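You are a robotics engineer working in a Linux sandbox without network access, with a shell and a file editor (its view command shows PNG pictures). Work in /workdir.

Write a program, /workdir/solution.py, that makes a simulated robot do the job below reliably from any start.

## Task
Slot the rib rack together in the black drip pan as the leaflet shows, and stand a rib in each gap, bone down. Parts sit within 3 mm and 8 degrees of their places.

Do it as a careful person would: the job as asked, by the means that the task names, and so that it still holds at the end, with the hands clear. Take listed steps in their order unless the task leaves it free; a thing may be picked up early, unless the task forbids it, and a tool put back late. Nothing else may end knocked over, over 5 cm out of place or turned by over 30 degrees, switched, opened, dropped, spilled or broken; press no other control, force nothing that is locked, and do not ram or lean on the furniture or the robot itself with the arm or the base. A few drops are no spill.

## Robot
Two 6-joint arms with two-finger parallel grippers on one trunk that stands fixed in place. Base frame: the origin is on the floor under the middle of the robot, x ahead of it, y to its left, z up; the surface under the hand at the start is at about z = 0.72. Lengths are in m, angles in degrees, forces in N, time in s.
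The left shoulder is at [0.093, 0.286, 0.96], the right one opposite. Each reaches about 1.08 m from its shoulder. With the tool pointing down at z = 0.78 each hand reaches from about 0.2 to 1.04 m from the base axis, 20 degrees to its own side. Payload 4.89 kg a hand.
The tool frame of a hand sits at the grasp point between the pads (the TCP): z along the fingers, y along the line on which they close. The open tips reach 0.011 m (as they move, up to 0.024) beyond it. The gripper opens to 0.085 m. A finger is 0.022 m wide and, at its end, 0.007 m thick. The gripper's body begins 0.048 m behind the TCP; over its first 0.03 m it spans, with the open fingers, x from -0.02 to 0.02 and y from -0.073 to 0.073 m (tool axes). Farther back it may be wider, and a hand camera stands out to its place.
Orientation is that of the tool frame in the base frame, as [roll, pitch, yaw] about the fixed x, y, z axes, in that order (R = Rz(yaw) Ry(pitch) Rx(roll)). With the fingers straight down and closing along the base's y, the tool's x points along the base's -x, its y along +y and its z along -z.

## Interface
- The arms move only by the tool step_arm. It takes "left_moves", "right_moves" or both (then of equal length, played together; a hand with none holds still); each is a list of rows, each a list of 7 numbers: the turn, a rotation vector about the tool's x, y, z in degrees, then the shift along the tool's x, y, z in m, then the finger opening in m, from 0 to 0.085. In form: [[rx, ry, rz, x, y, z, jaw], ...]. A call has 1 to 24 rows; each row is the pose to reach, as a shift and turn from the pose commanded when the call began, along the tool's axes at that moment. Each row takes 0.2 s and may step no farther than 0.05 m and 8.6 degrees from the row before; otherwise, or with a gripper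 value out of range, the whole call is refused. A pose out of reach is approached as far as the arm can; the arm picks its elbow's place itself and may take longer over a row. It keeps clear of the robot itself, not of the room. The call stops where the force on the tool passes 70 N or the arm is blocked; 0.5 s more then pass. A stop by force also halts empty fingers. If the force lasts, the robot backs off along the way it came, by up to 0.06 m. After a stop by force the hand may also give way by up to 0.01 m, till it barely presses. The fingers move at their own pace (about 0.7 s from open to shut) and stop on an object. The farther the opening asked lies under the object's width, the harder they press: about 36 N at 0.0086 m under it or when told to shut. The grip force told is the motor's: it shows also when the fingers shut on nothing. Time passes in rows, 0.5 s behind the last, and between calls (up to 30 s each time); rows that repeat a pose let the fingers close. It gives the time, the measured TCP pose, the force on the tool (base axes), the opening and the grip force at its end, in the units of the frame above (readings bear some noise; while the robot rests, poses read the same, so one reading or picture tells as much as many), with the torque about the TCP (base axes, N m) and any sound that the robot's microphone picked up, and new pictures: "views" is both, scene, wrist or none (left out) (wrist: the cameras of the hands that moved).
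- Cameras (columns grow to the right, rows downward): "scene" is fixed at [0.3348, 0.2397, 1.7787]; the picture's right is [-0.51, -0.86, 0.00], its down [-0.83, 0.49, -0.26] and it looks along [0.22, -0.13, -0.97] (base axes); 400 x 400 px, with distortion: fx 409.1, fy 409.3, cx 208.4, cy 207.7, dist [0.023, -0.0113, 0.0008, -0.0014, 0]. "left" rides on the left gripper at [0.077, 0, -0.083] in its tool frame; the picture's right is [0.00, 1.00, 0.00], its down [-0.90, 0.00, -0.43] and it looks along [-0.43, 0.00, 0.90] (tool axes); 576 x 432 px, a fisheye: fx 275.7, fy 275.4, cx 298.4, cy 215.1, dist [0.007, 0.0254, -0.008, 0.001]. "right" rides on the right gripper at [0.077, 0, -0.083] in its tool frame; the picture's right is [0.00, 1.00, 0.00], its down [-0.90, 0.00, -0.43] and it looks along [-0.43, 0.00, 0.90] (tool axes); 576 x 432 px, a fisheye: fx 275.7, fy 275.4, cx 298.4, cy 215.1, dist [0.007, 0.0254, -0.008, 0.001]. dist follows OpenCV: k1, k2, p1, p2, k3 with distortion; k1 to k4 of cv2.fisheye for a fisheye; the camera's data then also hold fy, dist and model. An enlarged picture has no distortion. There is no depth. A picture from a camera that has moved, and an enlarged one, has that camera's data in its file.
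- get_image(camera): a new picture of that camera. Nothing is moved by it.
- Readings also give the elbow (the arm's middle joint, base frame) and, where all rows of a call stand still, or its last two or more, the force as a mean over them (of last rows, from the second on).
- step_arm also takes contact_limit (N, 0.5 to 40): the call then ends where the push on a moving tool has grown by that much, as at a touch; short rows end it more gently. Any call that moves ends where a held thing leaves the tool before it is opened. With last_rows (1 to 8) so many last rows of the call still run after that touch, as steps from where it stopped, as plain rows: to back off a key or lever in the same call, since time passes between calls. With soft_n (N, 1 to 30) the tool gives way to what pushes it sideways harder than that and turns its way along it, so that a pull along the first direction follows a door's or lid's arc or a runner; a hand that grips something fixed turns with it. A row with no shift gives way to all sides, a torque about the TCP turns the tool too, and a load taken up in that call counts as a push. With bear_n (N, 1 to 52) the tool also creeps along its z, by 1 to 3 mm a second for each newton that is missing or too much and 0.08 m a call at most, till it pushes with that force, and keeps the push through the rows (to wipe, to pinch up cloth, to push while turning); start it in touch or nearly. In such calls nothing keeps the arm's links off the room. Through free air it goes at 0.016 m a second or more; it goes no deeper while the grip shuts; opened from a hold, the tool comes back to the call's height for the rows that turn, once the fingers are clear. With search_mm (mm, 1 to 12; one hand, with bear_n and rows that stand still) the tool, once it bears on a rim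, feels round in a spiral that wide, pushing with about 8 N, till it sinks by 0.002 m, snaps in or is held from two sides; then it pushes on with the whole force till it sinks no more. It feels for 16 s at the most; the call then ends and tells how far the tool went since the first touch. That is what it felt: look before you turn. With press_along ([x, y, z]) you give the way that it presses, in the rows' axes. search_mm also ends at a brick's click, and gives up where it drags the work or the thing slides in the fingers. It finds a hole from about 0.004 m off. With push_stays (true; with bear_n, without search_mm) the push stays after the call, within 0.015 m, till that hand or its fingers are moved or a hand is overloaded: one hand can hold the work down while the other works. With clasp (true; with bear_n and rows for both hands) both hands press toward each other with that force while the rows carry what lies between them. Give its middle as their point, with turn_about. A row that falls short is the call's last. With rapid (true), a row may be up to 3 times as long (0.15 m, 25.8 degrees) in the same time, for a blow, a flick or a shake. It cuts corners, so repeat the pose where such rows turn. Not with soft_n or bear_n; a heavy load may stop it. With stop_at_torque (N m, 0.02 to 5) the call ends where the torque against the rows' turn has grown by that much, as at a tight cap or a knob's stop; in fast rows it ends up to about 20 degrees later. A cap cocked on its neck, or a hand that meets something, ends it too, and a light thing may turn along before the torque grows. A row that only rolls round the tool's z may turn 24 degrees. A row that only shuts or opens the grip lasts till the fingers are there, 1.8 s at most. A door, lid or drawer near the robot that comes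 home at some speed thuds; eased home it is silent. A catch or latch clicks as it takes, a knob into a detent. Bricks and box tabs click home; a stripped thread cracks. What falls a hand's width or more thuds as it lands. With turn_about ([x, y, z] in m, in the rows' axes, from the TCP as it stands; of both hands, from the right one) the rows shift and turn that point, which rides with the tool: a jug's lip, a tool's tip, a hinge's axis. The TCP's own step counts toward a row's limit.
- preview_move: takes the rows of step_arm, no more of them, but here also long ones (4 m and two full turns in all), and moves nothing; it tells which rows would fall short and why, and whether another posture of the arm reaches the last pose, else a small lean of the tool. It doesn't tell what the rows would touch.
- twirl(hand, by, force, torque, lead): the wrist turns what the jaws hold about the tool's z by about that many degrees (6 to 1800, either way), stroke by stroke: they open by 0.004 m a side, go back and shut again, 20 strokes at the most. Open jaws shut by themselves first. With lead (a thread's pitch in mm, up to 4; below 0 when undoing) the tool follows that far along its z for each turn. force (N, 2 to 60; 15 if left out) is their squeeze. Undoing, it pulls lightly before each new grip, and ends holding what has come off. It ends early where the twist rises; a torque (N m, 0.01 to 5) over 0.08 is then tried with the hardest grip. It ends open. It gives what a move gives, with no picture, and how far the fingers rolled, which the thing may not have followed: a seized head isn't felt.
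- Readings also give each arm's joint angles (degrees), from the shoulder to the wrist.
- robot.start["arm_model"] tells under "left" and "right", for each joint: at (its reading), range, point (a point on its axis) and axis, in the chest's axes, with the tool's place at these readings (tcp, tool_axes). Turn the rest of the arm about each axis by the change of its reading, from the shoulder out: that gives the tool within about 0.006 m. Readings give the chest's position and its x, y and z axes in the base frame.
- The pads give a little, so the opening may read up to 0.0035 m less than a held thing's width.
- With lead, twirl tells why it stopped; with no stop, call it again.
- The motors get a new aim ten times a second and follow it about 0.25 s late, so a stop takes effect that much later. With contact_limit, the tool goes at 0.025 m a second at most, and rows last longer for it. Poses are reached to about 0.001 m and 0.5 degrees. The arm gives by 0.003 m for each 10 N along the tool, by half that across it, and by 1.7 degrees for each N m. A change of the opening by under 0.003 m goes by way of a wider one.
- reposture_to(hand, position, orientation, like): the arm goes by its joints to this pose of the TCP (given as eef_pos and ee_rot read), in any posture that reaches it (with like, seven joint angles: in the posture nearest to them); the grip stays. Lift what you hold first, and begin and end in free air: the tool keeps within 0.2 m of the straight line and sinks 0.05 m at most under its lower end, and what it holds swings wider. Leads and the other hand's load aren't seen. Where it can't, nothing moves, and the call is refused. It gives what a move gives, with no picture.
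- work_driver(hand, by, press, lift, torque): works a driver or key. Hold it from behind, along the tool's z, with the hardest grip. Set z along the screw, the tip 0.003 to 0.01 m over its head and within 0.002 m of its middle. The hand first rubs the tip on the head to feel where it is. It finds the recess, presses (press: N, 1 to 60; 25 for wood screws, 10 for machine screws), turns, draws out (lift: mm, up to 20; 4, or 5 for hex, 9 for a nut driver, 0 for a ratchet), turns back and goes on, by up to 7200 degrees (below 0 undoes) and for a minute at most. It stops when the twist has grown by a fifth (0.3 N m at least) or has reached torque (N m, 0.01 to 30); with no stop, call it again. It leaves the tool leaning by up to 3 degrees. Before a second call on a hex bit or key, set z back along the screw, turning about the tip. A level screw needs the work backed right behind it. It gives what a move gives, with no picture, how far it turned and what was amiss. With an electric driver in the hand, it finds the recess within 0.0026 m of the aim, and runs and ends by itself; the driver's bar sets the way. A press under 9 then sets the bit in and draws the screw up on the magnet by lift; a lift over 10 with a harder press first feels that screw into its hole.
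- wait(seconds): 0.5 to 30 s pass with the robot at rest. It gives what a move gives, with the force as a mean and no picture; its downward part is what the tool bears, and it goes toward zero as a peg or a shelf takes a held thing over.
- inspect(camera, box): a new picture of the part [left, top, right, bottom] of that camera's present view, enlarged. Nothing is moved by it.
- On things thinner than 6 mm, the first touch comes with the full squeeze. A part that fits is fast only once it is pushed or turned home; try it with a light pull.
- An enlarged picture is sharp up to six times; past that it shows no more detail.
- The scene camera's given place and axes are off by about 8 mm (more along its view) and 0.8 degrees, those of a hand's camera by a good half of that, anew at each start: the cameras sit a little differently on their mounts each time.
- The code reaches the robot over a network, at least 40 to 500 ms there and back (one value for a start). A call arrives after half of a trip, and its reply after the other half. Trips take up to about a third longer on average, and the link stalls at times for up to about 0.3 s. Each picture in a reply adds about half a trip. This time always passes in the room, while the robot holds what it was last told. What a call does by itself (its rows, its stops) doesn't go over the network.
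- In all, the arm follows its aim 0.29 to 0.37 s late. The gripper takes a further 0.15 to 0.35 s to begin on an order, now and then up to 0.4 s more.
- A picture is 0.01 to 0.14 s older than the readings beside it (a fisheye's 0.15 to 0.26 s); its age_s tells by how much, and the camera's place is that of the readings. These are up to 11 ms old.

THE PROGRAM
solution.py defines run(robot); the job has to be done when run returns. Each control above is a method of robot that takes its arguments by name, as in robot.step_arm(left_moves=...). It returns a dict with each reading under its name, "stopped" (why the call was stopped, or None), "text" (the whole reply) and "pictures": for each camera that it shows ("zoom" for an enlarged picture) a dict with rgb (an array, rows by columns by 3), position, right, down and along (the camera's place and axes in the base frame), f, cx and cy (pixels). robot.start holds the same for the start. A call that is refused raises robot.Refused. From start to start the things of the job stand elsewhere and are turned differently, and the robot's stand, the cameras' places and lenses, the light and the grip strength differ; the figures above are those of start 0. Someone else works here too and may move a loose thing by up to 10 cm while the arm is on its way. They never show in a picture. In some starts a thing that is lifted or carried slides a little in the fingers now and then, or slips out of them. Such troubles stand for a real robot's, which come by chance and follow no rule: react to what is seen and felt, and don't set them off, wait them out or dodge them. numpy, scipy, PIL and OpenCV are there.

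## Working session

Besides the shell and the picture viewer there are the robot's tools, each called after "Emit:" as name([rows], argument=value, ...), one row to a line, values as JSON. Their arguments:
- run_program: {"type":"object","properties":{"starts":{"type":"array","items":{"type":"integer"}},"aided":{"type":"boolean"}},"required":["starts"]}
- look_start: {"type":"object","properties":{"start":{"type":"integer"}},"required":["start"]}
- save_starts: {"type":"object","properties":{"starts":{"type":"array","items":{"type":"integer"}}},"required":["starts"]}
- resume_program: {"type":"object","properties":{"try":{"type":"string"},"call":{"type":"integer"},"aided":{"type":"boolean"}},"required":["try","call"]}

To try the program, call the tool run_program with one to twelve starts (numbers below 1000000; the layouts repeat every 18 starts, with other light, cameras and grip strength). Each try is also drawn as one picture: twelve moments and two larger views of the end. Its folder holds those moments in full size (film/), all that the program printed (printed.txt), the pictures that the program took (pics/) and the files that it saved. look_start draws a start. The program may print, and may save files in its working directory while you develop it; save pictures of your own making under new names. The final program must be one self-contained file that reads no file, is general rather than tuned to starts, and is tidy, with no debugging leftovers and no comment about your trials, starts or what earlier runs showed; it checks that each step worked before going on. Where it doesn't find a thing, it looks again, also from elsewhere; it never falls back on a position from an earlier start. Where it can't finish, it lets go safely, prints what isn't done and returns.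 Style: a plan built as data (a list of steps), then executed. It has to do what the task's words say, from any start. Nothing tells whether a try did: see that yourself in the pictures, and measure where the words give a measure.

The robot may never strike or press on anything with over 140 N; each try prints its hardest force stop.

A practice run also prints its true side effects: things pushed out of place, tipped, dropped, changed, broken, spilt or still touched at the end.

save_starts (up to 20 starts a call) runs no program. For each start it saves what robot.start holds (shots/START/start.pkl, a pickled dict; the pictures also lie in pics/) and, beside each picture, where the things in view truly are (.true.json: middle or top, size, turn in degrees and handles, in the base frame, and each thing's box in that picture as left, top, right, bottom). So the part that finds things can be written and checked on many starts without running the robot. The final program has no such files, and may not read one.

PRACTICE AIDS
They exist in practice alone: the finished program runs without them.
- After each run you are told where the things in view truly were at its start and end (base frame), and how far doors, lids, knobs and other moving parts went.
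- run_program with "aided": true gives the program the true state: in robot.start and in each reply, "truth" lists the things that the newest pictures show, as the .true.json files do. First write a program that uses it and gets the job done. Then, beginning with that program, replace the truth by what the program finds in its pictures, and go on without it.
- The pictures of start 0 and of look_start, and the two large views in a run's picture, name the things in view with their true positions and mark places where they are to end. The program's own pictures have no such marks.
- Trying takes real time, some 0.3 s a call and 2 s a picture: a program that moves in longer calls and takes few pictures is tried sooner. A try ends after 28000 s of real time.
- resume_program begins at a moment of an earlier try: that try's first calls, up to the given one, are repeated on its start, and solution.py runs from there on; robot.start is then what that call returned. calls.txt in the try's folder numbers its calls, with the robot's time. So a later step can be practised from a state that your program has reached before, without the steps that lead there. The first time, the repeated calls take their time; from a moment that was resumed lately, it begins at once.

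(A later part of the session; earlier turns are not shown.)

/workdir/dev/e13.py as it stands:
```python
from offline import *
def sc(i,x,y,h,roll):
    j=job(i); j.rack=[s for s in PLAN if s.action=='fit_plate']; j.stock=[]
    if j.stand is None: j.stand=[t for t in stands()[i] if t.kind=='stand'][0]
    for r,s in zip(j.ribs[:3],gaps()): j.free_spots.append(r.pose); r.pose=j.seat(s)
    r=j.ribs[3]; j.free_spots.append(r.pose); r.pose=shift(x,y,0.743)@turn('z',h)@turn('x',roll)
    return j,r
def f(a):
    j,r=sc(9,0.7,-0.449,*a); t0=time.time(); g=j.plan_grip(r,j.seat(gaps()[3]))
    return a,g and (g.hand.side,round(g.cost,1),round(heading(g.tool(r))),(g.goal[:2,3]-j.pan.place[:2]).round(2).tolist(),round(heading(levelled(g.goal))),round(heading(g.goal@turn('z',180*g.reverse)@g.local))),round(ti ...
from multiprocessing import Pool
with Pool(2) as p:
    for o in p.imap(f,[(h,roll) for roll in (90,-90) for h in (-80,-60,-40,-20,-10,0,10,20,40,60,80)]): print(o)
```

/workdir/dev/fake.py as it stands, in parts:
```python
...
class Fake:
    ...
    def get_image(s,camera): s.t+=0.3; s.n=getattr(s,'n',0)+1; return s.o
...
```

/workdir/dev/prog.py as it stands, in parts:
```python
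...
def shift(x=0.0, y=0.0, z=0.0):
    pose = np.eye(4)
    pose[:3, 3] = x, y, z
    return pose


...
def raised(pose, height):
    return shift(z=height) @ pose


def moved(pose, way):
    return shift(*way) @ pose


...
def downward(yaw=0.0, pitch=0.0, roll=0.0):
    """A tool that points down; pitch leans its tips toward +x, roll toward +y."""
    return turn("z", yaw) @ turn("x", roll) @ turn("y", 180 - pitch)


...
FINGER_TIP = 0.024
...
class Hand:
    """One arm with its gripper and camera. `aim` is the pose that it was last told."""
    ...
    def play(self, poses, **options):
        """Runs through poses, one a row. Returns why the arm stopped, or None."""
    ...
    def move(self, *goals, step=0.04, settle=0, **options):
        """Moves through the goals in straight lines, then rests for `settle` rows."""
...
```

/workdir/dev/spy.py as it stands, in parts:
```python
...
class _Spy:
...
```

View /tmp/m2.png

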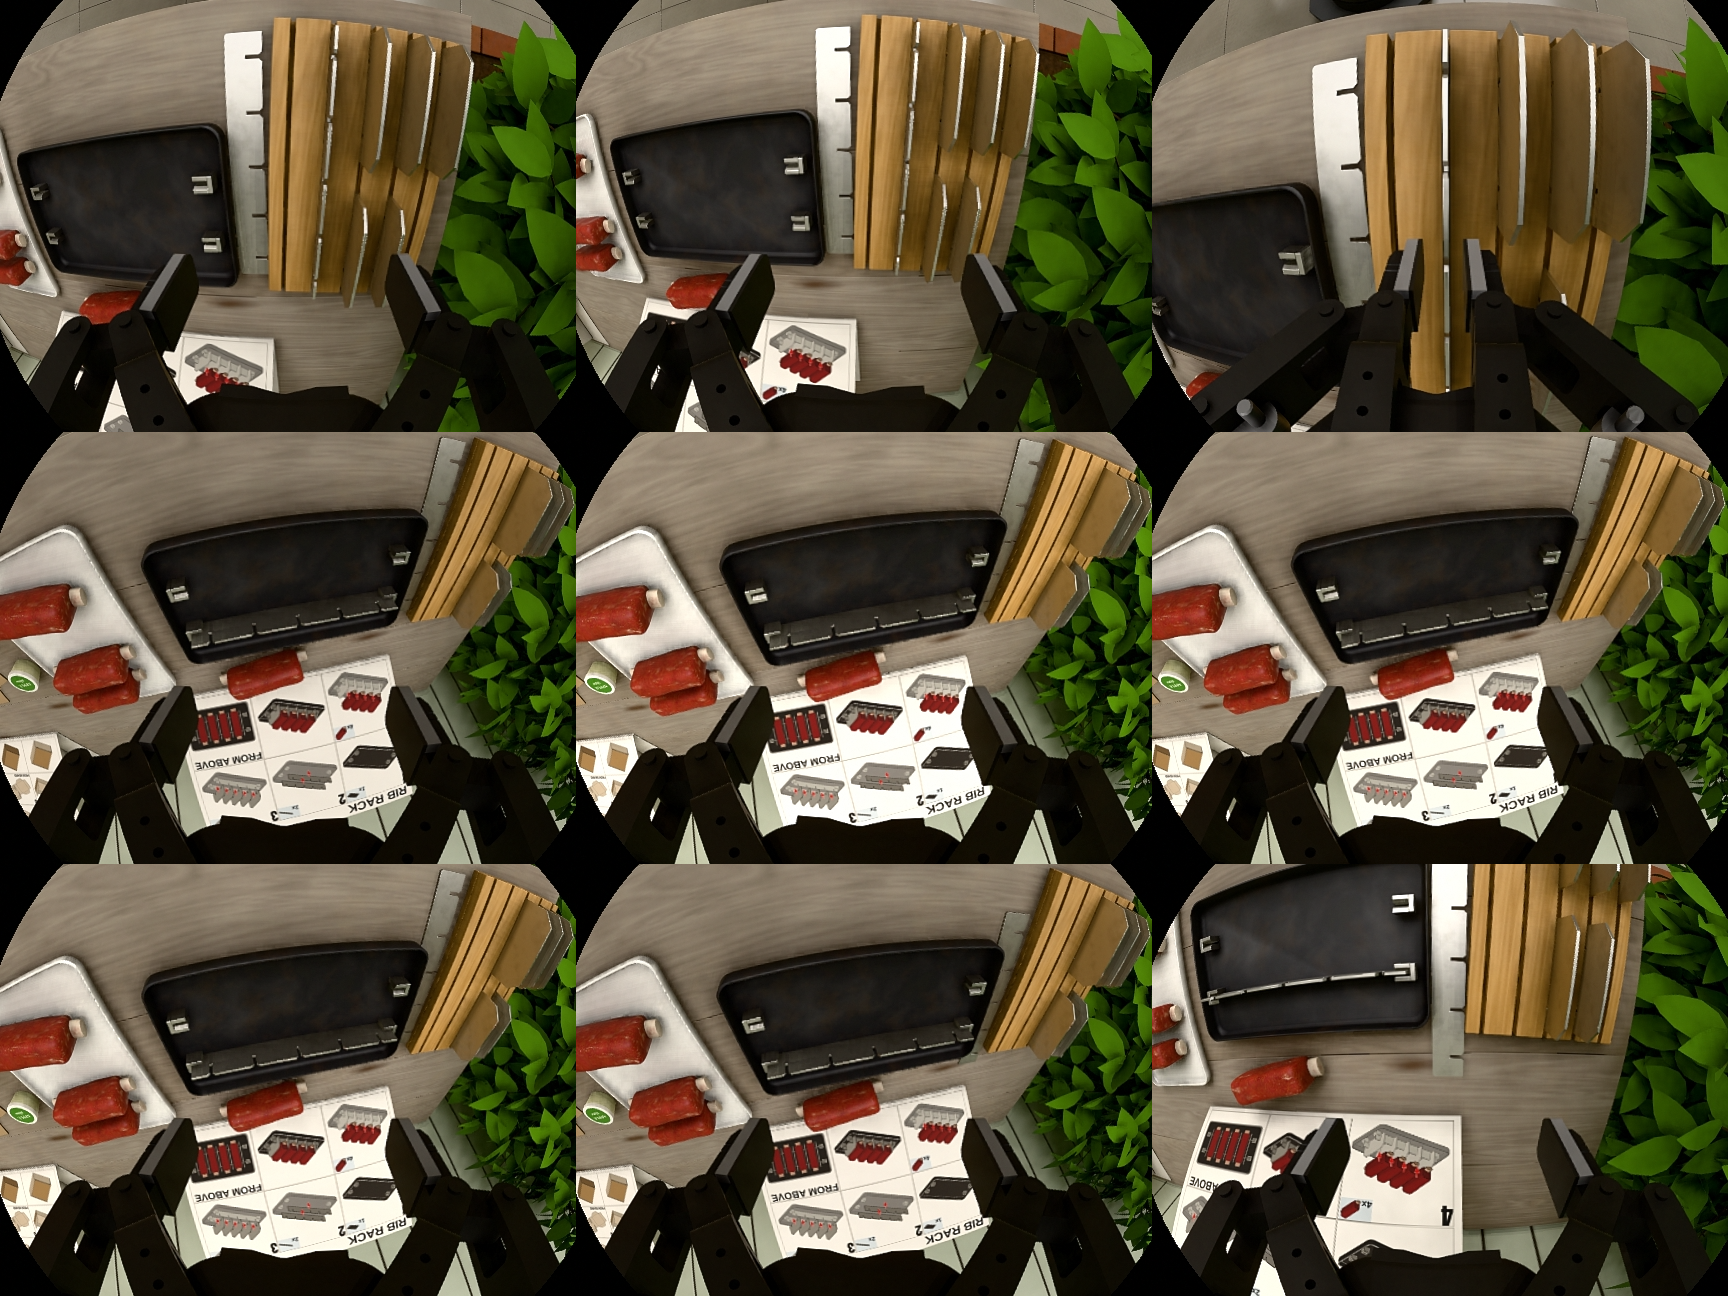

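```bash
cd /workdir/dev; cat build.py; echo ---; cat mini.py; echo ---; cat slip.py; echo ---; cat randplate.py; echo ---; cat rand.py; echo; echo ---; cat stub.py | head -60
```

```text
import sys,glob
parts=[open(f).read().rstrip('\n') for f in sorted(glob.glob('/workdir/src/[0-9]*.py'))]
src='\n\n\n'.join(parts)+'\n'
open('/workdir/dev/prog.py','w').write(src)
for extra in sys.argv[1:]: src+='\n\n'+open(f'/workdir/dev/{extra}.py').read()
open('/workdir/solution.py','w').write(src)
compile(src,'solution','exec'); print(len(src.split('\n')),'lines')
---
# ---- dev only: lays parts flat, then recovers them
def _mini(robot):
    job=Job(robot); job.survey(None); plates=[s for s in PLAN if s.action=='fit_plate']
    def lay(thing,s,goal):
        grip=job.plan_grip(thing,job.seat(s)); hand=job.take(thing,grip)
        if abs(heading(goal@hand.held))>100: goal=goal@turn('z',180)
        job.carry(hand,raised(goal@hand.held,0.1)); hand.move(raised(goal@hand.held,0.03)); hand.move(goal@hand.held,step=0.005,contact_limit=5)
        hand.load=None; hand.set_jaw(0.085 if thing.kind=='rib' else 0.04); hand.move(hand.aim@shift(z=-0.06),step=0.015); hand.move(raised(hand.aim,0.08))
        return goal[:3,3]
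    try:
        job.fit_plate(plates[0])
        job.gather('rail',lay(job.plates_for(plates[1])[0],plates[1],job.stand.pose@shift(0,-0.05,0.034)@turn('x',25)))
        job.fit_plate(plates[1])
        job.gather('divider',lay(job.plates_for(plates[2])[0],plates[2],job.stand.pose@shift(-0.05,-0.04,0.046)@turn('x',25)))
        job.plates_for=lambda s:list(job.strays)
        job.fit_plate(plates[2]); del job.plates_for
        job.fit_plate(plates[3]); job.count_ribs(None)
        rib=job.next_rib(gaps()[0],0); p=lay(rib,gaps()[0],raised(rib.pose,0.008)@turn('x',44))
        job.locate_ribs(p); job.ribs=[min(job.ribs,key=lambda r:np.linalg.norm(r.place-p))]
        job.stand_rib(gaps()[0])
    except (Trouble,Dropped) as e: print(repr(e))
    job.withdraw()
_run=_mini
---
# ---- dev only: lets go of chosen parts at a random moment of their way
class _Slip:
    kinds={}; plan={}; picks=0; left=None
_play=Hand.play
def _slipping(self,poses,**o):
    if self.load is None or _Slip.left is None or o: return _play(self,poses,**o)
    if _Slip.left>=len(poses): _Slip.left-=len(poses); return _play(self,poses,**o)
    n,_Slip.left=_Slip.left,None; back=inverse(self.aim); part=poses[:min(n+4,24)]; n=min(n,len(part)-1)
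    rows=[[*map(float,np.degrees(c[3:])),*map(float,c[:3]),float(self.jaw if k<n else min(self.width+0.012,0.085))] for k,c in enumerate(untwist(back@p) for p in part)]
    self.reply=self.robot.step_arm(**{self.side+'_moves':rows})
    self.reply=self.robot.step_arm(**{self.side+'_moves':[[0,0,0,0,0,0,float(self.jaw)]]})
    self.aim,self.readings=self.measured,0; _note('SLIP',self.load.kind,self.aim.copy())
    return 'the held thing left the tool'
Hand.play=_slipping
_lift=Handler.lift
def _arming(self,thing,grip):
    k=_Slip.kinds[thing.kind]=_Slip.kinds.get(thing.kind,-1)+1; _Slip.left=_Slip.plan.get(_Slip.picks,_Slip.plan.get((thing.kind,k))); _Slip.picks+=1
    return _lift(self,thing,grip)
Handler.lift=_arming
---
# ---- dev only: two plate slips a run, no ribs
_run0=_run
def _run(robot):
    rng=np.random.default_rng(int(np.asarray(robot.start['pictures']['scene']['rgb']).sum()))
    _Slip.plan={('rail',int(rng.integers(0,2))):int(rng.integers(6,22)),('divider',int(rng.integers(0,5))):int(rng.integers(6,16))}
    PLAN[:]=[s for s in PLAN if s.action in('survey','fit_plate','withdraw')]
    _note('plan',_Slip.plan); _run0(robot)
---
# ---- dev only: one random slip a run
_run0=_run
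def _run(robot):
    rng=np.random.default_rng(int(np.asarray(robot.start['pictures']['scene']['rgb']).sum()))
    _Slip.plan={int(rng.integers(0,11)):int(rng.integers(1,6) if rng.random()<0.5 else rng.integers(6,30))}
    _note('plan',_Slip.plan); _run0(robot)

---
# ---- dev only: perception from truth
_seen=[]
def _now(kind):
    return [Thing(kind,shift(*t['centre'])@turn('z',(t['yaw']+(90 if kind in('pan','stand') else 0)+90)%180-90)) for t in _Spy.truth if _K[t['name']]==kind]
def _ever(kind):
    out=[]
    for d in _Spy.log[::-1]:
        for t in d.get('truth',[]):
            if _K[t['name']]==kind and all(np.linalg.norm(o.place-t['centre'])>0.01 for o in out):
                out.append(Thing(kind,shift(*t['centre'])@turn('z',(t['yaw']+(90 if kind in('pan','stand') else 0)+90)%180-90)))
    return out
def find_pan(v): return (_ever('pan') or [Thing('pan',shift(0.76,-0.007,0.732))])[0]
def calibrate(v): pass
def _refine(t,v):
    c=_now(t.kind)
    if not c: return True
    b=min(c,key=lambda o:np.linalg.norm(o.place-t.place))
    if np.linalg.norm(b.place-t.place)>0.11: return True
    t.pose=b.pose if b.pose[:3,0]@t.pose[:3,0]>0 else b.pose@turn('z',180); return True
refine_pan=refine_plate=refine_rib=_refine
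def find_ribs(v,p): return _ever('rib')
def find_stand(v,p): return _ever('stand')[0]
def find_plates(v,s): return _ever('rail')+_ever('divider')
```

```bash
cd /workdir; cat src/00_head.py src/30_arm.py src/50_moves.py
```

```text
"""Slots the rib rack together in the drip pan and stands a rib in each gap.

The job is the list PLAN at the end of this file. Everything is found with the two hand cameras,
which are first calibrated against the still scene. A pose is a 4 x 4 matrix in the base frame;
a thing's own frame sits at its middle, with x along its length and z up.
"""
from contextlib import suppress
from dataclasses import dataclass
from functools import cache, cached_property
from itertools import combinations, product

import cv2
import numpy as np
from scipy.optimize import least_squares
from scipy.spatial.transform import Rotation

TABLE = 0.72
UP = np.array([0.0, 0.0, 1.0])

# Length, thickness and height of the things.
SIZE = {
    "pan": (0.19, 0.31, 0.024),
    "stand": (0.29, 0.174, 0.021),
    "rail": (0.27, 0.003, 0.036),
    "divider": (0.12, 0.003, 0.064),
    "rib": (0.144, 0.038, 0.052),
    "bone": (0.012, 0.026, 0.018),
    "leaflet": (0.44, 0.08, 0.28),
    "floor": (0.19, 0.31, 0.004),
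    "long rim": (0.01, 0.31, 0.024),
    "short rim": (0.19, 0.01, 0.024),
    "clip": (0.016, 0.022, 0.02),
    "rack": (0.13, 0.29, 0.2),
    "gripper": (0.04, 0.146, 0.174),
}
BEARERS = ("stand", "floor", "long rim", "short rim", "clip")
LEAFLET_LEAN = 20
ROUNDING = {"rib": 0.009}
CHAMFER = {"rail": 0.0, "divider": 0.016}
# Height of a part's foot over the table where it belongs, its way down from where it may first touch,
# and from where it has least play.
SEAT_FOOT = {"rail": 0.004, "divider": 0.010, "rib": 0.040}
ENTRY = {"rail": 0.018, "divider": 0.030, "rib": 0.034}
NARROWS = {"rail": 0.018, "divider": 0.014, "rib": 0.0}
GROOVES = (-0.07, -0.035, 0.0, 0.035, 0.07)
GROOVE_FOOT = 0.008


class Trouble(Exception):
    """A step cannot be finished."""


@dataclass(eq=False)
class Thing:
    kind: str
    pose: np.ndarray
    fumbles: int = 0

    @property
    def size(self):
        return np.array(SIZE[self.kind])

    @property
    def place(self):
        return self.pose[:3, 3]

    def at(self, pose):
        return Thing(self.kind, pose)
# ---------------------------------------------------------------- arms

PARKED = {"left": shift(0.36, 0.38, 1.05) @ downward(), "right": shift(0.42, -0.55, 1.05) @ downward()}
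FINGER_TIP = 0.024
CAMERA = np.array([0.077, 0.0, -0.083])


def tip_reach(opening):
    """How far the finger tips stand out beyond the TCP at this opening."""
    return FINGER_TIP - 0.057 * (1 - np.sqrt(1 - ((opening / 2 - 0.005) / 0.057) ** 2))


@cache
def hand_points(opening, sink=0.0):
    """Points on the fingers, knuckles, body and camera, in the tool frame; all but the tips lower by `sink`."""
    tip, half = tip_reach(opening), opening / 2
    # The lowest points lie too close together for a plate to pass between them.
    across = np.linspace(-0.011, 0.011, 9)
    one_side = np.vstack([
        lattice(across, half + np.array([0.001, 0.0035, 0.0065]), [tip]),
        lattice(across, half + np.linspace(0.0065, 0.013, 4), [tip - 0.0065]),
        lattice(across[::2], half + np.array([0.0065, 0.013]), tip - np.array([0.015, 0.025])),
        lattice(np.linspace(-0.019, 0.019, 5), half + np.linspace(0.012, 0.032, 8), [tip - 0.046]),
        lattice((-0.02, 0.0, 0.02), (0.02, 0.04, 0.06, min(0.073, 0.062 + half / 3)), (-0.05, -0.075)),
    ])
    camera = CAMERA + lattice((-0.02, 0.0, 0.02), (-0.018, 0.0, 0.018), (-0.02, 0.02))
    flange = lattice((-0.03, 0.03), (-0.03, 0.03), (-0.11, -0.15))
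    return np.minimum(np.vstack([one_side, one_side * [1, -1, 1], camera, flange]) + (0, 0, sink), (1, 1, tip))


def gripper_pieces(opening):
    """Convex pieces that together cover what a hand's camera sees of its gripper."""
    tip, half = tip_reach(opening), opening / 2
    finger = lattice((-0.012, 0.012), half + np.array([-0.001, 0.008]), (tip + 0.001, tip - 0.04))
    back = lattice((-0.012, 0.012), half + np.array([0.0, 0.014]), (tip - 0.007, tip - 0.04))
    knuckle = lattice((-0.018, 0.018), half + np.array([-0.002, 0.032]), (tip - 0.042, tip - 0.055))
    links = lattice((-0.02, 0.02), (0.008, 0.07), (-0.07, -0.09))
    side = [np.vstack([finger, back]), np.vstack([back[1::2], knuckle]), np.vstack([knuckle, links])]
    return side + [piece * [1, -1, 1] for piece in side] + [lattice((0, 0.036), (-0.04, 0, 0.04), (-0.069, -0.09))]


class Hand:
    """One arm with its gripper and camera. `aim` is the pose that it was last told."""

    STRETCH = 0.803

    def __init__(self, robot, side):
        self.robot, self.side = robot, side
        self.outward = 1 if side == "left" else -1
        model = robot.start["arm_model"][side]
        self.base = np.array(model["point"][0]) + robot.start["chest position"]
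        self.reply = robot.start
        self.aim, self.readings = self.measured, 1
        self.jaw = min(self.width, 0.085)
        self.mount = np.eye(4)
        self.load = self.held = None

    @property
    def measured(self):
        pose = shift(*self.reply[self.side + "_eef_pos"])
        pose[:3, :3] = Rotation.from_euler("xyz", self.reply[self.side + "_ee_rot"], degrees=True).as_matrix()
        return pose

    @property
    def width(self):
        return self.reply[self.side + "_width"]

    @property
    def force(self):
        return np.array(self.reply[self.side + "_force"])

    @property
    def parked(self):
        return apart(self.aim, PARKED[self.side])[0] < 0.02

    def span(self, thing):
        """How wide a thing is between the pads."""
        return thing.size[np.abs(self.held[:3, 1]).argmax()]

    def holds(self, thing):
        return abs(self.width - self.span(thing)) < (0.0018 if self.span(thing) < 0.01 else 0.007)

    def limb(self, tool):
        """Elbow, first wrist joint and sideways axis of the arm, and how far it is stretched."""
        wrist = tool[:3, 3] - 0.242 * tool[:3, 2]
        x, y, _ = wrist - self.base
        angle = np.arctan2(y, x) + self.outward * np.arcsin(min(1.0, 0.134 / np.hypot(x, y)))
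        side = np.array([-np.sin(angle), np.cos(angle), 0.0])
        joint = wrist - 0.1 * unit(np.cross(tool[:3, 2], side)) + 0.134 * self.outward * side
        stretch = np.linalg.norm(joint - self.base)
        line = (joint - self.base) / stretch
        along = (0.425 ** 2 - 0.392 ** 2 + stretch ** 2) / (2 * stretch)
        rise = np.sqrt(max(0.425 ** 2 - along ** 2, 0.0))
        elbow = self.base + along * line + rise * unit(UP - line[2] * line)
        return elbow, joint, self.outward * side, stretch

    def reaches(self, tool):
        return self.limb(tool)[3] < self.STRETCH

    def play(self, poses, **options):
        """Runs through poses, one a row. Returns why the arm stopped, or None."""
        for first in range(0, len(poses), 24):
            part, back = poses[first:first + 24], inverse(self.aim)
            changes = [untwist(back @ pose) for pose in part]
            rows = [[*map(float, np.degrees(c[3:])), *map(float, c[:3]), float(self.jaw)] for c in changes]
            self.reply = self.robot.step_arm(**{self.side + "_moves": rows}, **options)
            stopped = self.reply["stopped"] or ("out of reach" if "out of reach" in self.reply["text"] else None)
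            if stopped:
                on_line = "row's line" in stopped
                self.aim = nearest_on([self.aim] + part, self.measured) if on_line else self.measured
                self.readings = 1 if on_line else 0
                return stopped
            # The aim is not told after a stop, so it is averaged from the readings that follow.
            self.readings = min(self.readings + 1, 8)
            error = untwist(inverse(part[-1]) @ self.measured)
            loaded = np.linalg.norm(self.force) > 4.5
            self.aim = part[-1] @ twist(error * (0 if loaded else 1 / self.readings))
        return None

    def move(self, *goals, step=0.04, settle=0, **options):
        """Moves through the goals in straight lines, then rests for `settle` rows."""
        poses, last = [], self.aim
        for goal in goals:
            distance, angle = apart(last, goal)
            angle = max(angle, abs(heading(goal) - heading(last)))
            count = int(np.ceil(max(distance / step, angle / 6.5, 1)))
            poses += [between(last, goal, k / count) for k in range(1, count + 1)]
            last = goal
        return self.play(poses + [last] * settle, **options)

    def trimmed(self, goal):
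        """What to aim at so that the tool comes to a goal nearby, given how far it is off its aim now."""
        return goal @ inverse(self.measured) @ self.aim

    def bear_down(self, width):
        """Bears down lightly; with a width (mm), it also feels round in a spiral till the held part sinks."""
        down = [float(part) for part in -self.aim[2, :3]]
        search = dict(search_mm=width) if width else {}
        self.play([self.aim] * (2 if width else 10), bear_n=8, press_along=down, **search)
        self.aim, self.readings = self.measured, 0

    def set_jaw(self, opening):
        self.jaw = opening
        return self.play([self.aim])

    def view(self, reply, name):
        return View(self, reply["pictures"][name], self.measured, self.width)

    def look(self):
        return self.view(self.robot.get_image(camera=self.side), self.side)
# ---------------------------------------------------------------- getting about

CARRY_FOOT = TABLE + 0.115
SHRUB_CORNER = np.array([-0.23, 0.452])


def clearance(tools, opening, things, sink=0.0):
    """The least distance of a hand from the things and the table, in any of these poses."""
    points = np.vstack([carry(tool, hand_points(opening, sink)) for tool in tools])
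    least = points[:, 2].min() - TABLE
    for thing in things:
        low = points[:, 2] < thing.place[2] + half_height(thing) + least
        least = box_distance(points[low], thing).min(initial=least)
    return least


class Mover:
    """Moves the hands about the table, clear of the shrub, the leaflet and each other."""

    def __init__(self, robot):
        self.hands = {side: Hand(robot, side) for side in ("right", "left")}
        self.shrub = self.leaflet = None

    def other(self, hand):
        return self.hands["left" if hand.side == "right" else "right"]

    def room(self, hand, tool):
        """Free space between an arm and the shrub at the table's left end."""
        if self.shrub is None:
            return 1.0
        elbow, joint, side, _ = hand.limb(tool)
        share = np.linspace(0, 1, 15)[:, None]
        points = np.vstack([elbow + share * (joint - elbow) - 0.007 * side, joint + 0.02 * side, tool[:3, 3]])
        radius = np.r_[0.062 - 0.016 * share[:, 0] ** 2, 0.043, 0.075]
        short = self.shrub - points[:, :2]
        return (np.linalg.norm(np.maximum(short, 0), axis=1) + np.minimum(short.max(axis=1), 0) - radius).min()

    def within_reach(self, hand, tool):
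        """The nearest pose with the same orientation that the arm can take with room to spare."""
        home = unit((hand.base - tool[:3, 3]) * [1, 1, 0])
        tall = [self.leaflet] if self.leaflet else []
        for distance, way in product(np.arange(0, 0.4, 0.02), (home, [0, -1, 0], [-1, 0, 0])):
            pose = moved(tool, distance * np.array(way))
            if (hand.limb(pose)[3] < hand.STRETCH - 0.01 and self.room(hand, pose) > 0.02
                    and clearance([pose], 0.085, tall) > 0.03):
                return pose
        return PARKED[hand.side]

    def route(self, hand, goal):
        """Poses that lead to the goal by the shortest of a few ways that keep off the shrub, leaflet and other hand."""
        start, escape = hand.aim, []
        if self.room(hand, start) < -0.004:
            start = self.within_reach(hand, start)
            escape = [start]

        def margins(pose):
            sheet = clearance([pose], hand.jaw, [self.leaflet]) if self.leaflet else 1.0
            own_side = hand.outward * (pose[1, 3] - self.other(hand).aim[1, 3])
            return np.array([self.room(hand, pose), sheet, hand.STRETCH + 0.03 - hand.limb(pose)[3], own_side])

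        wanted = np.minimum(np.minimum(margins(start), margins(goal)), 0.025) - 0.002
        asides = [shift(0, -0.1), shift(-0.08, -0.16), shift(-0.12, 0)]
        ways = [[]] + [[aside @ end] for aside in asides for end in (goal, start)]
        ways += [[one @ start, other @ goal] for one, other in product(asides, asides)]

        def shortfall(vias):
            path = [start, *vias, goal]
            poses = [between(a, b, share) for a, b in zip(path, path[1:]) for share in np.linspace(0.08, 1, 12)]
            return max(max((wanted - margins(pose)).max() for pose in poses), 0)

        best = next((vias for vias in ways if shortfall(vias) == 0), None)
        return [*escape, *(min(ways, key=shortfall) if best is None else best), goal]

    def go(self, hand, goal, settle=0):
        """Goes to a pose in the free air over the table; after a stop, once more from a little higher."""
        for _ in range(2):
            if not hand.move(*self.route(hand, goal), settle=settle):
                return
            if hand.load and not hand.holds(hand.load):
                return
            hand.move(raised(hand.aim, 0.03))
        raise Trouble(f"the {hand.side} hand's way is blocked")

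    def travel(self, hand, goal, settle=2):
        self.park(self.other(hand))
        self.go(hand, goal, settle)

    def park(self, hand):
        if not hand.parked:
            self.go(hand, PARKED[hand.side])

    def nearer_hand(self, point):
        tool = shift(point[0], point[1], TABLE + 0.2) @ downward()
        return min(self.hands.values(),
                   key=lambda hand: apart(self.within_reach(hand, tool), tool)[0] + 0.03 * hand.parked)

    def view_from(self, hand, point, distance, yaw=0, pitch=0, roll=0):
        """A picture of a point, taken from that distance or from as near as the arm can."""
        tool = downward(yaw, pitch, roll)
        tool[:3, 3] = point - tool[:3, :3] @ (distance * unit(np.array([-0.25, 0, 0.97])) + CAMERA)
        tool[2, 3] = max(tool[2, 3], TABLE + (0.25 if hand.load else 0.16))
        if not hand.load:
            hand.jaw = 0.085
        self.travel(hand, self.within_reach(hand, tool))
        return hand.look()
```

```bash
cd /workdir/dev; ls -lt | head -12; cat e15.py; echo ----; cat e14.py; echo; ls ../runs | sed 's/_start.*//' | uniq -c | tail -30; cat ../runs/039_start251/pics/155_left.json | head -c 700
```

```text
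total 644
-rw-r--r-- 1 agent agent 104737 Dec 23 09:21 prog.py
drwxr-xr-x 2 agent agent   4096 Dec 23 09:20 src_039
-rw-r--r-- 1 agent agent 104737 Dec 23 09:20 good_039.txt
-rw-r--r-- 1 agent agent    760 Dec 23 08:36 p1.py
-rw-r--r-- 1 agent agent   1402 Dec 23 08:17 brief.py
-rw-r--r-- 1 agent agent   3342 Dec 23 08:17 spy.py
-rw-r--r-- 1 agent agent   1332 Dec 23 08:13 rel.py
-rw-r--r-- 1 agent agent   1112 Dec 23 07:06 t2.py
-rw-r--r-- 1 agent agent    927 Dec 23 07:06 t.py
-rw-r--r-- 1 agent agent 103835 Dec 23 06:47 good_028.txt
-rw-r--r-- 1 agent agent   1892 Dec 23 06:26 acc.py
from fb import *
r=Run('025_start182'); C=cases('025_start182')
for c in C[2:6]:
    name,call,vs,p,pan,stand,cov,stray=load(c); t=Thing('divider',c[4]); cov=cov+[stand]+pan_pieces(pan)
    V=[v for v in r.views('take') if call<v.call<call+18]
    pose,sh=refine_plate(t,V,0.005); print(call,len(V),t.place*1000,pose[:3,3]*1000,round(sh,2),edge_scores('divider',pose[None],V)[0].round(2),edge_scores('divider',t.pose[None],V)[0].round(2))
----
from offline import *
exec(open('e13.py').read().split('def f(a)')[0].split('\n',1)[1])
for h,roll in ((0,-90),(60,90)):
 j,r=sc(9,0.7,-0.449,h,roll); others=j.things(but=r); print(h,roll)
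 for side in (90,-90):
  if tilt(r.pose@turn('x',side))<50:
    for x,y,yaw in STATIONS:
        for giver in [j.hands['right']]:
            st=shift(*(j.pan.place[:2] + (x, y)), CARRY_FOOT + 0.04) @ turn("z", yaw)@turn('x',45*giver.outward)
            g=j.choose_grip(r,st,others,'lying rib',side,[giver]); t=None
            if g:
                tool = st @ turn("z", 180 * g.reverse) @ g.local
                body = Thing("gripper", tool @ shift(z=FINGER_TIP - SIZE["gripper"][2] / 2))
                t=j.choose_grip(r.at(st), j.seat(gaps()[3]), [body, *others], "stray rib",0, [j.other(giver)])
                t2=j.choose_grip(r.at(st), j.seat(gaps()[3]), others, "stray rib",0, [j.other(giver)])
                print(side,x,y,yaw,giver.side,round(g.cost,1),carry(inverse(st),tool[:3,3]),round(heading(tool)),t and round(t.cost,1),t2 and (round(t2.cost,1),t2.local[:3,2:].T))

      6 010
     12 011
      1 013
      7 014
      1 015
      1 016
      3 017
     12 018
      3 019
      6 020
      7 021
      1 022
      9 023
     10 024
     10 025
     10 026
     12 027
     12 028
     12 029
      1 030
      1 031
      1 032
      1 033
      1 034
      1 035
      1 036
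      1 037
     12 038
     12 039
      1 040
{"position": [0.6335, 0.2183, 0.9924], "right": [0.0021, 1.0, -0.0007], "down": [0.9026, -0.0016, 0.4304], "along": [0.4304, -0.0015, -0.9026], "f": 275.7, "cx": 298.4, "cy": 215.1, "fy": 275.4, "dist": [0.007, 0.0254, -0.008, 0.001], "model": "fisheye", "age_s": 0.192}
```

```bash
cd /workdir; cat > dev/drag1.py <<'E'
# ---- dev only
def _run(robot):
    np.set_printoptions(suppress=True,precision=4,linewidth=200)
    h=Hand(robot,'left')
    def say(tag,look=False):
        if look: robot.get_image(camera='left')
        r=[(t['centre'],t['yaw'],t['tilt']) for t in _Spy.truth if ('rail' in t['name'] and t['centre'][2]<0.735) or 'pan' in t['name'] or 'stand' in t['name']]
        print(tag,h.reply['left_eef_pos'],h.reply['left_ee_rot'],h.force,h.width,(h.reply.get('stopped') or '')[:30],r)
    say('start',1); h.jaw=0.0
    tool=raised(h.aim,-0.045)
    t=h.move(tool,step=0.005,contact_limit=5); say('down')
    if t: h.move(raised(h.aim,0.001)); say('up')
    rail=[t for t in _Spy.truth if 'rail' in t['name'] and t['centre'][2]<0.735][0]
    way=np.array([np.cos(np.radians(rail['yaw'])),np.sin(np.radians(rail['yaw'])),0]); way*=np.sign(way@(rail['centre']-h.aim[:3,3]))
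    h.move(moved(h.aim,0.05*way),step=0.005,contact_limit=6); say('push',1)
    h.move(raised(h.aim,0.1)); say('lift',1)
    for force,d in ((6,0.04),(12,0.04),(20,-0.04),(12,0.09)):
        rail=[t for t in _Spy.truth if 'rail' in t['name'] and t['centre'][2]<0.735][0]
        way=np.array([np.cos(np.radians(rail['yaw'])),np.sin(np.radians(rail['yaw'])),0]); way*=np.sign(way[0])
        tool=shift(*rail['centre'])@downward(0)@shift(z=-FINGER_TIP)
        h.move(raised(tool,0.1),settle=1); h.move(raised(tool,0.02)); h.move(raised(tool,-0.004),step=0.003,contact_limit=4); say('touch')
        n=int(abs(d)/0.005); rows=[h.aim]*3+[moved(h.aim,way*d*k/n) for k in range(1,n+1)]+[moved(h.aim,way*d)]*2
        h.play(rows,bear_n=force); say(f'drag {force} {d}'); h.aim,h.readings=h.measured,0
        h.move(raised(h.aim,0.1)); say('lift',1)
E
python3 dev/build.py spy drag1
```

```text
2199 lines
```

Emit:
resume_program(try="039_start251", call=122, aided=true)

```text
start 251: the program ran to its end; ended at 327 s after 30 calls; force stops 0; side effects: none; picture: runs/041_start251/film.png
truly, at the start (base frame, m): long slotted rail middle [0.716, 0.207, 0.746], turned -3.0 degrees; long slotted rail middle [0.718, 0.242, 0.746], turned -3.0 degrees; divider plate middle [0.644, 0.281, 0.76], turned -3.0 degrees; divider plate middle [0.795, 0.272, 0.76], turned -3.0 degrees; divider plate middle [0.646, 0.316, 0.76], turned -3.0 degrees; divider plate middle [0.798, 0.307, 0.76], turned -3.0 degrees; divider plate middle [0.648, 0.351, 0.76], turned -3.0 degrees; rubbed beef rib middle [0.684, -0.316, 0.75], turned -101.0 degrees; rubbed beef rib middle [0.913, -0.062, 0.746], turned 101.0 degrees; rubbed beef rib middle [0.808, -0.305, 0.75], turned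 -88.0 degrees; rubbed beef rib middle [0.865, -0.315, 0.75], turned 95.0 degrees; white rib tray middle [0.773, -0.306, 0.727], turned -89.0 degrees; glaze cup middle [0.68, -0.446, 0.735], turned -90.0 degrees; grooved plate stand middle [0.72, 0.277, 0.73], turned -93.0 degrees; slaw cup middle [0.8, -0.446, 0.735], turned -90.0 degrees; black drip pan middle [0.76, -0.007, 0.732], turned -90.0 degrees
truly, at the end (base frame, m): long slotted rail middle [0.713, 0.167, 0.721], turned 0.0 degrees; long slotted rail middle [0.795, -0.008, 0.742], turned -90.0 degrees; divider plate middle [0.644, 0.282, 0.76], turned -3.0 degrees; divider plate middle [0.796, 0.274, 0.76], turned -3.0 degrees; divider plate middle [0.646, 0.317, 0.76], turned -3.0 degrees; divider plate middle [0.797, 0.309, 0.76], turned -3.0 degrees; divider plate middle [0.648, 0.352, 0.76], turned -3.0 degrees; rubbed beef rib middle [0.684, -0.316, 0.75], turned -101.0 degrees; rubbed beef rib middle [0.913, -0.062, 0.746], turned 101.0 degrees; rubbed beef rib middle [0.808, -0.305, 0.75], turned -88.0 degrees; rubbed beef rib middle [0.865, -0.315, 0.75], turned 95.0 degrees; grooved plate stand middle [0.72, 0.278, 0.73], turned -93.0 degrees; black drip pan middle [0.76, -0.007, 0.732], turned -90.0 degrees
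truly, parts that move: brown takeaway box lid flap turns from 90 (shut) to 0 (open) degrees: 0 at the start, 0 to 0 on the way, 0 at the end; brown takeaway box left lid wing turns from 90 (shut) to 0 (open) degrees: 0 at the start, 0 to 0 on the way, 0 at the end; brown takeaway box left back ear turns from 90 (shut) to 0 (open) degrees: 0 at the start, 0 to 0 on the way, 0 at the end
07, 0.732], -90.0, 0)]
push [0.4099, 0.3793, 1.0048] [-180.0, -0.2, 179.9] [-0.7  0.5  0.4] 0.0  [([0.713, 0.167, 0.721], 0.0, 90), ([0.72, 0.278, 0.73], -93.0, 0), ([0.76, -0.007, 0.732], -90.0, 0)]
lift [0.4078, 0.3803, 1.1065] [179.9, 0.1, 179.9] [ 0.7 -0.7 -0.3] 0.0  [([0.713, 0.167, 0.721], 0.0, 90), ([0.72, 0.278, 0.73], -93.0, 0), ([0.76, -0.007, 0.732], -90.0, 0)]
touch [0.5609, 0.2744, 0.9774] [179.9, 0.1, 179.9] [-0.6 -0.6  0. ] 0.0  [([0.713, 0.167, 0.721], 0.0, 90), ([0.72, 0.278, 0.73], -93.0, 0), ([0.76, -0.007, 0.732], -90.0, 0)]
drag 6 0.04 [0.601, 0.2747, 0.9481] [179.9, 0.1, 179.9] [0.5 0.3 0. ] 0.0  [([0.713, 0.167, 0.721], 0.0, 90), ([0.72, 0.278, 0.73], -93.0, 0), ([0.76, -0.007, 0.732], -90.0, 0)]
lift [0.602, 0.2738, 1.0473] [179.9, 0.1, 179.9] [ 0.1  0.3 -0.3] 0.0  [([0.713, 0.167, 0.721], 0.0, 90), ([0.72, 0.278, 0.73], -93.0, 0), ([0.76, -0.007, 0.732], -90.0, 0)]
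touch [0.6512, 0.2249, 0.9568] [179.9, 0.1, 179.9] [-0.2  1.  -0.2] 0.0  [([0.713, 0.167, 0.721], 0.0, 90), ([0.72, 0.278, 0.73], -93.0, 0), ([0.76, -0.007, 0.732], -90.0, 0)]
drag 12 0.04 [0.6512, 0.225, 0.9558] [179.9, 0.1, 179.9] [-0.4  0.2 -0.2] 0.0  [([0.713, 0.167, 0.721], 0.0, 90), ([0.72, 0.278, 0.73], -93.0, 0), ([0.76, -0.007, 0.732], -90.0, 0)]
lift [0.6508, 0.2243, 1.054] [179.9, 0.1, 179.9] [ 0.3 -0.7 -0.2] 0.0  [([0.713, 0.167, 0.721], 0.0, 90), ([0.72, 0.278, 0.73], -93.0, 0), ([0.76, -0.007, 0.732], -90.0, 0)]
touch [0.667, 0.2086, 1.0005] [179.9, 0.0, 179.9] [-0.2  0.5  0.3] 0.0  [([0.713, 0.167, 0.721], 0.0, 90), ([0.72, 0.278, 0.73], -93.0, 0), ([0.76, -0.007, 0.732], -90.0, 0)]
drag 20 -0.04 [0.667, 0.2086, 1.0005] [179.9, 0.1, 179.9] [ 0.1 -0.2  0.2] 0.0  [([0.713, 0.167, 0.721], 0.0, 90), ([0.72, 0.278, 0.73], -93.0, 0), ([0.76, -0.007, 0.732], -90.0, 0)]
lift [0.6691, 0.208, 1.1007] [179.9, 0.1, 179.9] [-0.6 -1.1 -0.2] 0.0  [([0.713, 0.167, 0.721], 0.0, 90), ([0.72, 0.278, 0.73], -93.0, 0), ([0.76, -0.007, 0.732], -90.0, 0)]
touch [0.69, 0.1901, 0.9814] [-179.9, 0.1, -179.6] [-0.7  0.4  0.8] 0.0  [([0.713, 0.167, 0.721], 0.0, 90), ([0.72, 0.278, 0.73], -93.0, 0), ([0.76, -0.007, 0.732], -90.0, 0)]
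drag 12 0.09 [0.69, 0.1898, 0.9802] [-179.9, 0.1, -179.6] [-0.3  0.1  0.1] 0.0  [([0.713, 0.167, 0.721], 0.0, 90), ([0.72, 0.278, 0.73], -93.0, 0), ([0.76, -0.007, 0.732], -90.0, 0)]
lift [0.6925, 0.1895, 1.0804] [-179.9, 0.1, -179.6] [0.5 0.  0.3] 0.0  [([0.713, 0.167, 0.721], 0.0, 90), ([0.72, 0.278, 0.73], -93.0, 0), ([0.76, -0.007, 0.732], -90.0, 0)]
```

```bash
cd /workdir; sed -i "s/'left'/'right'/g; s/left_eef/right_eef/; s/left_ee_rot/right_ee_rot/" dev/drag1.py; sed -i "s/print(tag,/_note('p',tag); print(tag,/" dev/drag1.py; python3 dev/build.py spy drag1
```

```text
2199 lines
```

Emit:
resume_program(try="039_start251", call=122, aided=true)

```text
start 251: the program ran to its end; ended at 340 s after 30 calls; force stops 0; side effects: none; picture: runs/042_start251/film.png
truly, at the start (base frame, m): long slotted rail middle [0.716, 0.207, 0.746], turned -3.0 degrees; long slotted rail middle [0.718, 0.242, 0.746], turned -3.0 degrees; divider plate middle [0.644, 0.281, 0.76], turned -3.0 degrees; divider plate middle [0.795, 0.272, 0.76], turned -3.0 degrees; divider plate middle [0.646, 0.316, 0.76], turned -3.0 degrees; divider plate middle [0.798, 0.307, 0.76], turned -3.0 degrees; divider plate middle [0.648, 0.351, 0.76], turned -3.0 degrees; rubbed beef rib middle [0.684, -0.316, 0.75], turned -101.0 degrees; rubbed beef rib middle [0.913, -0.062, 0.746], turned 101.0 degrees; rubbed beef rib middle [0.808, -0.305, 0.75], turned -88.0 degrees; rubbed beef rib middle [0.865, -0.315, 0.75], turned 95.0 degrees; white rib tray middle [0.773, -0.306, 0.727], turned -89.0 degrees; glaze cup middle [0.68, -0.446, 0.735], turned -90.0 degrees; grooved plate stand middle [0.72, 0.277, 0.73], turned -93.0 degrees; slaw cup middle [0.8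, -0.446, 0.735], turned -90.0 degrees; black drip pan middle [0.76, -0.007, 0.732], turned -90.0 degrees
truly, at the end (base frame, m): long slotted rail middle [0.774, 0.169, 0.721], turned -2.0 degrees; long slotted rail middle [0.795, -0.008, 0.742], turned -90.0 degrees; divider plate middle [0.644, 0.282, 0.76], turned -3.0 degrees; divider plate middle [0.796, 0.274, 0.76], turned -3.0 degrees; divider plate middle [0.646, 0.317, 0.76], turned -3.0 degrees; divider plate middle [0.797, 0.309, 0.76], turned -3.0 degrees; divider plate middle [0.648, 0.352, 0.76], turned -3.0 degrees; rubbed beef rib middle [0.684, -0.316, 0.75], turned -101.0 degrees; rubbed beef rib middle [0.913, -0.062, 0.746], turned 101.0 degrees; rubbed beef rib middle [0.808, -0.305, 0.75], turned -88.0 degrees; rubbed beef rib middle [0.865, -0.315, 0.75], turned 95.0 degrees; grooved plate stand middle [0.72, 0.278, 0.73], turned -93.0 degrees; black drip pan middle [0.76, -0.007, 0.732], turned -90.0 degrees; rib rack leaflet middle [1.068, -0.03, 0.853], turned -91.0 degrees
0.278, 0.73], -93.0, 0), ([0.76, -0.007, 0.732], -90.0, 0)]
lift [0.5809, 0.168, 0.8456] [179.9, 0.0, -90.9] [ 0.6  0.1 -0.4] 0.0  [([0.723, 0.167, 0.721], -1.0, 90), ([0.72, 0.278, 0.73], -93.0, 0), ([0.76, -0.007, 0.732], -90.0, 0)]
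touch [0.723, 0.1675, 0.7468] [-179.9, -0.2, -179.9] [0.5 0.2 1.1] 0.0 stopped in row 8 (right hand): [([0.723, 0.167, 0.721], -1.0, 90), ([0.72, 0.278, 0.73], -93.0, 0), ([0.76, -0.007, 0.732], -90.0, 0)]
drag 6 0.04 [0.7622, 0.1666, 0.7468] [-179.9, -0.2, -180.0] [-2.2  0.   5. ] 0.0  [([0.737, 0.167, 0.721], -1.0, 90), ([0.72, 0.278, 0.73], -93.0, 0), ([0.76, -0.007, 0.732], -90.0, 0)]
lift [0.763, 0.1653, 0.8443] [179.9, 0.1, 180.0] [-0.1 -0.1  0.3] 0.0  [([0.737, 0.167, 0.721], -1.0, 90), ([0.72, 0.278, 0.73], -93.0, 0), ([0.76, -0.007, 0.732], -90.0, 0)]
touch [0.7369, 0.1673, 0.747] [180.0, 0.0, 180.0] [-0.1  0.4  1. ] 0.0 stopped in row 9 (right hand): [([0.737, 0.167, 0.721], -1.0, 90), ([0.72, 0.278, 0.73], -93.0, 0), ([0.76, -0.007, 0.732], -90.0, 0)]
drag 12 0.04 [0.7764, 0.1676, 0.747] [179.8, 0.1, 180.0] [-2.   0.5  9.7] 0.0  [([0.774, 0.168, 0.721], -1.0, 90), ([0.72, 0.278, 0.73], -93.0, 0), ([0.76, -0.007, 0.732], -90.0, 0)]
lift [0.7758, 0.1649, 0.7953] [179.8, 0.3, -180.0] [-0.7 -0.2  0.3] 0.0  [([0.774, 0.168, 0.721], -1.0, 90), ([0.72, 0.278, 0.73], -93.0, 0), ([0.76, -0.007, 0.732], -90.0, 0)]
touch [0.7732, 0.1685, 0.7468] [179.9, 0.1, 180.0] [-0.7 -1.   0.7] 0.0 stopped in row 9 (right hand): [([0.774, 0.168, 0.721], -1.0, 90), ([0.72, 0.278, 0.73], -93.0, 0), ([0.76, -0.007, 0.732], -90.0, 0)]
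drag 20 -0.04 [0.7384, 0.17, 0.7467] [179.6, 0.8, 179.9] [ 7.  -0.5 19.5] 0.0  [([0.742, 0.169, 0.721], -2.0, 90), ([0.72, 0.278, 0.73], -93.0, 0), ([0.76, -0.007, 0.732], -90.0, 0)]
lift [0.7367, 0.1687, 0.8344] [179.9, 0.1, -180.0] [-1.1 -0.6 -0.4] 0.0  [([0.739, 0.169, 0.721], -2.0, 90), ([0.72, 0.278, 0.73], -93.0, 0), ([0.76, -0.007, 0.732], -90.0, 0)]
touch [0.7381, 0.1698, 0.747] [-180.0, -0.1, -180.0] [0.5 0.6 0.6] 0.0 stopped in row 9 (right hand): [([0.739, 0.169, 0.721], -2.0, 90), ([0.72, 0.278, 0.73], -93.0, 0), ([0.76, -0.007, 0.732], -90.0, 0)]
drag 12 0.09 [0.7765, 0.1695, 0.7469] [179.5, 0.1, -179.9] [-3.1  1.3 10.2] 0.0  [([0.774, 0.169, 0.721], -2.0, 90), ([0.72, 0.278, 0.73], -93.0, 0), ([0.76, -0.007, 0.732], -90.0, 0)]
lift [0.7765, 0.1681, 0.7507] [179.7, 0.1, -180.0] [0.  1.4 0.2] 0.0  [([0.774, 0.169, 0.721], -2.0, 90), ([0.72, 0.278, 0.73], -93.0, 0), ([0.76, -0.007, 0.732], -90.0, 0)]
```

```bash
cd /workdir; cat runs/042_start251/printed.txt | cut -c1-170
```

```text
start [0.5586, 0.1704, 0.7888] [179.8, -0.1, -90.9] [-0.6  0.7 -0.1] 0.0  [([0.713, 0.167, 0.721], 0.0, 90), ([0.72, 0.278, 0.73], -93.0, 0), ([0.76, -0.007, 0.732], -90.
down [0.5587, 0.1683, 0.7445] [179.9, -0.1, -90.9] [ 0.1 -0.1  0.1] 0.0  [([0.713, 0.167, 0.721], 0.0, 90), ([0.72, 0.278, 0.73], -93.0, 0), ([0.76, -0.007, 0.732], -90.0
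push [0.5838, 0.1689, 0.7468] [-179.9, 0.1, -90.9] [1.4 1.1 3.1] 0.0 stopped in row 7 (right hand): [([0.723, 0.167, 0.721], -1.0, 90), ([0.72, 0.278, 0.73], -93.0, 0), (
lift [0.5809, 0.168, 0.8456] [179.9, 0.0, -90.9] [ 0.6  0.1 -0.4] 0.0  [([0.723, 0.167, 0.721], -1.0, 90), ([0.72, 0.278, 0.73], -93.0, 0), ([0.76, -0.007, 0.732], -90.0,
touch [0.723, 0.1675, 0.7468] [-179.9, -0.2, -179.9] [0.5 0.2 1.1] 0.0 stopped in row 8 (right hand): [([0.723, 0.167, 0.721], -1.0, 90), ([0.72, 0.278, 0.73], -93.0, 0),
drag 6 0.04 [0.7622, 0.1666, 0.7468] [-179.9, -0.2, -180.0] [-2.2  0.   5. ] 0.0  [([0.737, 0.167, 0.721], -1.0, 90), ([0.72, 0.278, 0.73], -93.0, 0), ([0.76, -0.007, 0.7
lift [0.763, 0.1653, 0.8443] [179.9, 0.1, 180.0] [-0.1 -0.1  0.3] 0.0  [([0.737, 0.167, 0.721], -1.0, 90), ([0.72, 0.278, 0.73], -93.0, 0), ([0.76, -0.007, 0.732], -90.0,
touch [0.7369, 0.1673, 0.747] [180.0, 0.0, 180.0] [-0.1  0.4  1. ] 0.0 stopped in row 9 (right hand): [([0.737, 0.167, 0.721], -1.0, 90), ([0.72, 0.278, 0.73], -93.0, 0),
drag 12 0.04 [0.7764, 0.1676, 0.747] [179.8, 0.1, 180.0] [-2.   0.5  9.7] 0.0  [([0.774, 0.168, 0.721], -1.0, 90), ([0.72, 0.278, 0.73], -93.0, 0), ([0.76, -0.007, 0.732]
lift [0.7758, 0.1649, 0.7953] [179.8, 0.3, -180.0] [-0.7 -0.2  0.3] 0.0  [([0.774, 0.168, 0.721], -1.0, 90), ([0.72, 0.278, 0.73], -93.0, 0), ([0.76, -0.007, 0.732], -90.
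touch [0.7732, 0.1685, 0.7468] [179.9, 0.1, 180.0] [-0.7 -1.   0.7] 0.0 stopped in row 9 (right hand): [([0.774, 0.168, 0.721], -1.0, 90), ([0.72, 0.278, 0.73], -93.0, 0)
drag 20 -0.04 [0.7384, 0.17, 0.7467] [179.6, 0.8, 179.9] [ 7.  -0.5 19.5] 0.0  [([0.742, 0.169, 0.721], -2.0, 90), ([0.72, 0.278, 0.73], -93.0, 0), ([0.76, -0.007, 0.732]
lift [0.7367, 0.1687, 0.8344] [179.9, 0.1, -180.0] [-1.1 -0.6 -0.4] 0.0  [([0.739, 0.169, 0.721], -2.0, 90), ([0.72, 0.278, 0.73], -93.0, 0), ([0.76, -0.007, 0.732], -90.
touch [0.7381, 0.1698, 0.747] [-180.0, -0.1, -180.0] [0.5 0.6 0.6] 0.0 stopped in row 9 (right hand): [([0.739, 0.169, 0.721], -2.0, 90), ([0.72, 0.278, 0.73], -93.0, 0),
drag 12 0.09 [0.7765, 0.1695, 0.7469] [179.5, 0.1, -179.9] [-3.1  1.3 10.2] 0.0  [([0.774, 0.169, 0.721], -2.0, 90), ([0.72, 0.278, 0.73], -93.0, 0), ([0.76, -0.007, 0.73
lift [0.7765, 0.1681, 0.7507] [179.7, 0.1, -180.0] [0.  1.4 0.2] 0.0  [([0.774, 0.169, 0.721], -2.0, 90), ([0.72, 0.278, 0.73], -93.0, 0), ([0.76, -0.007, 0.732], -90.0, 
```

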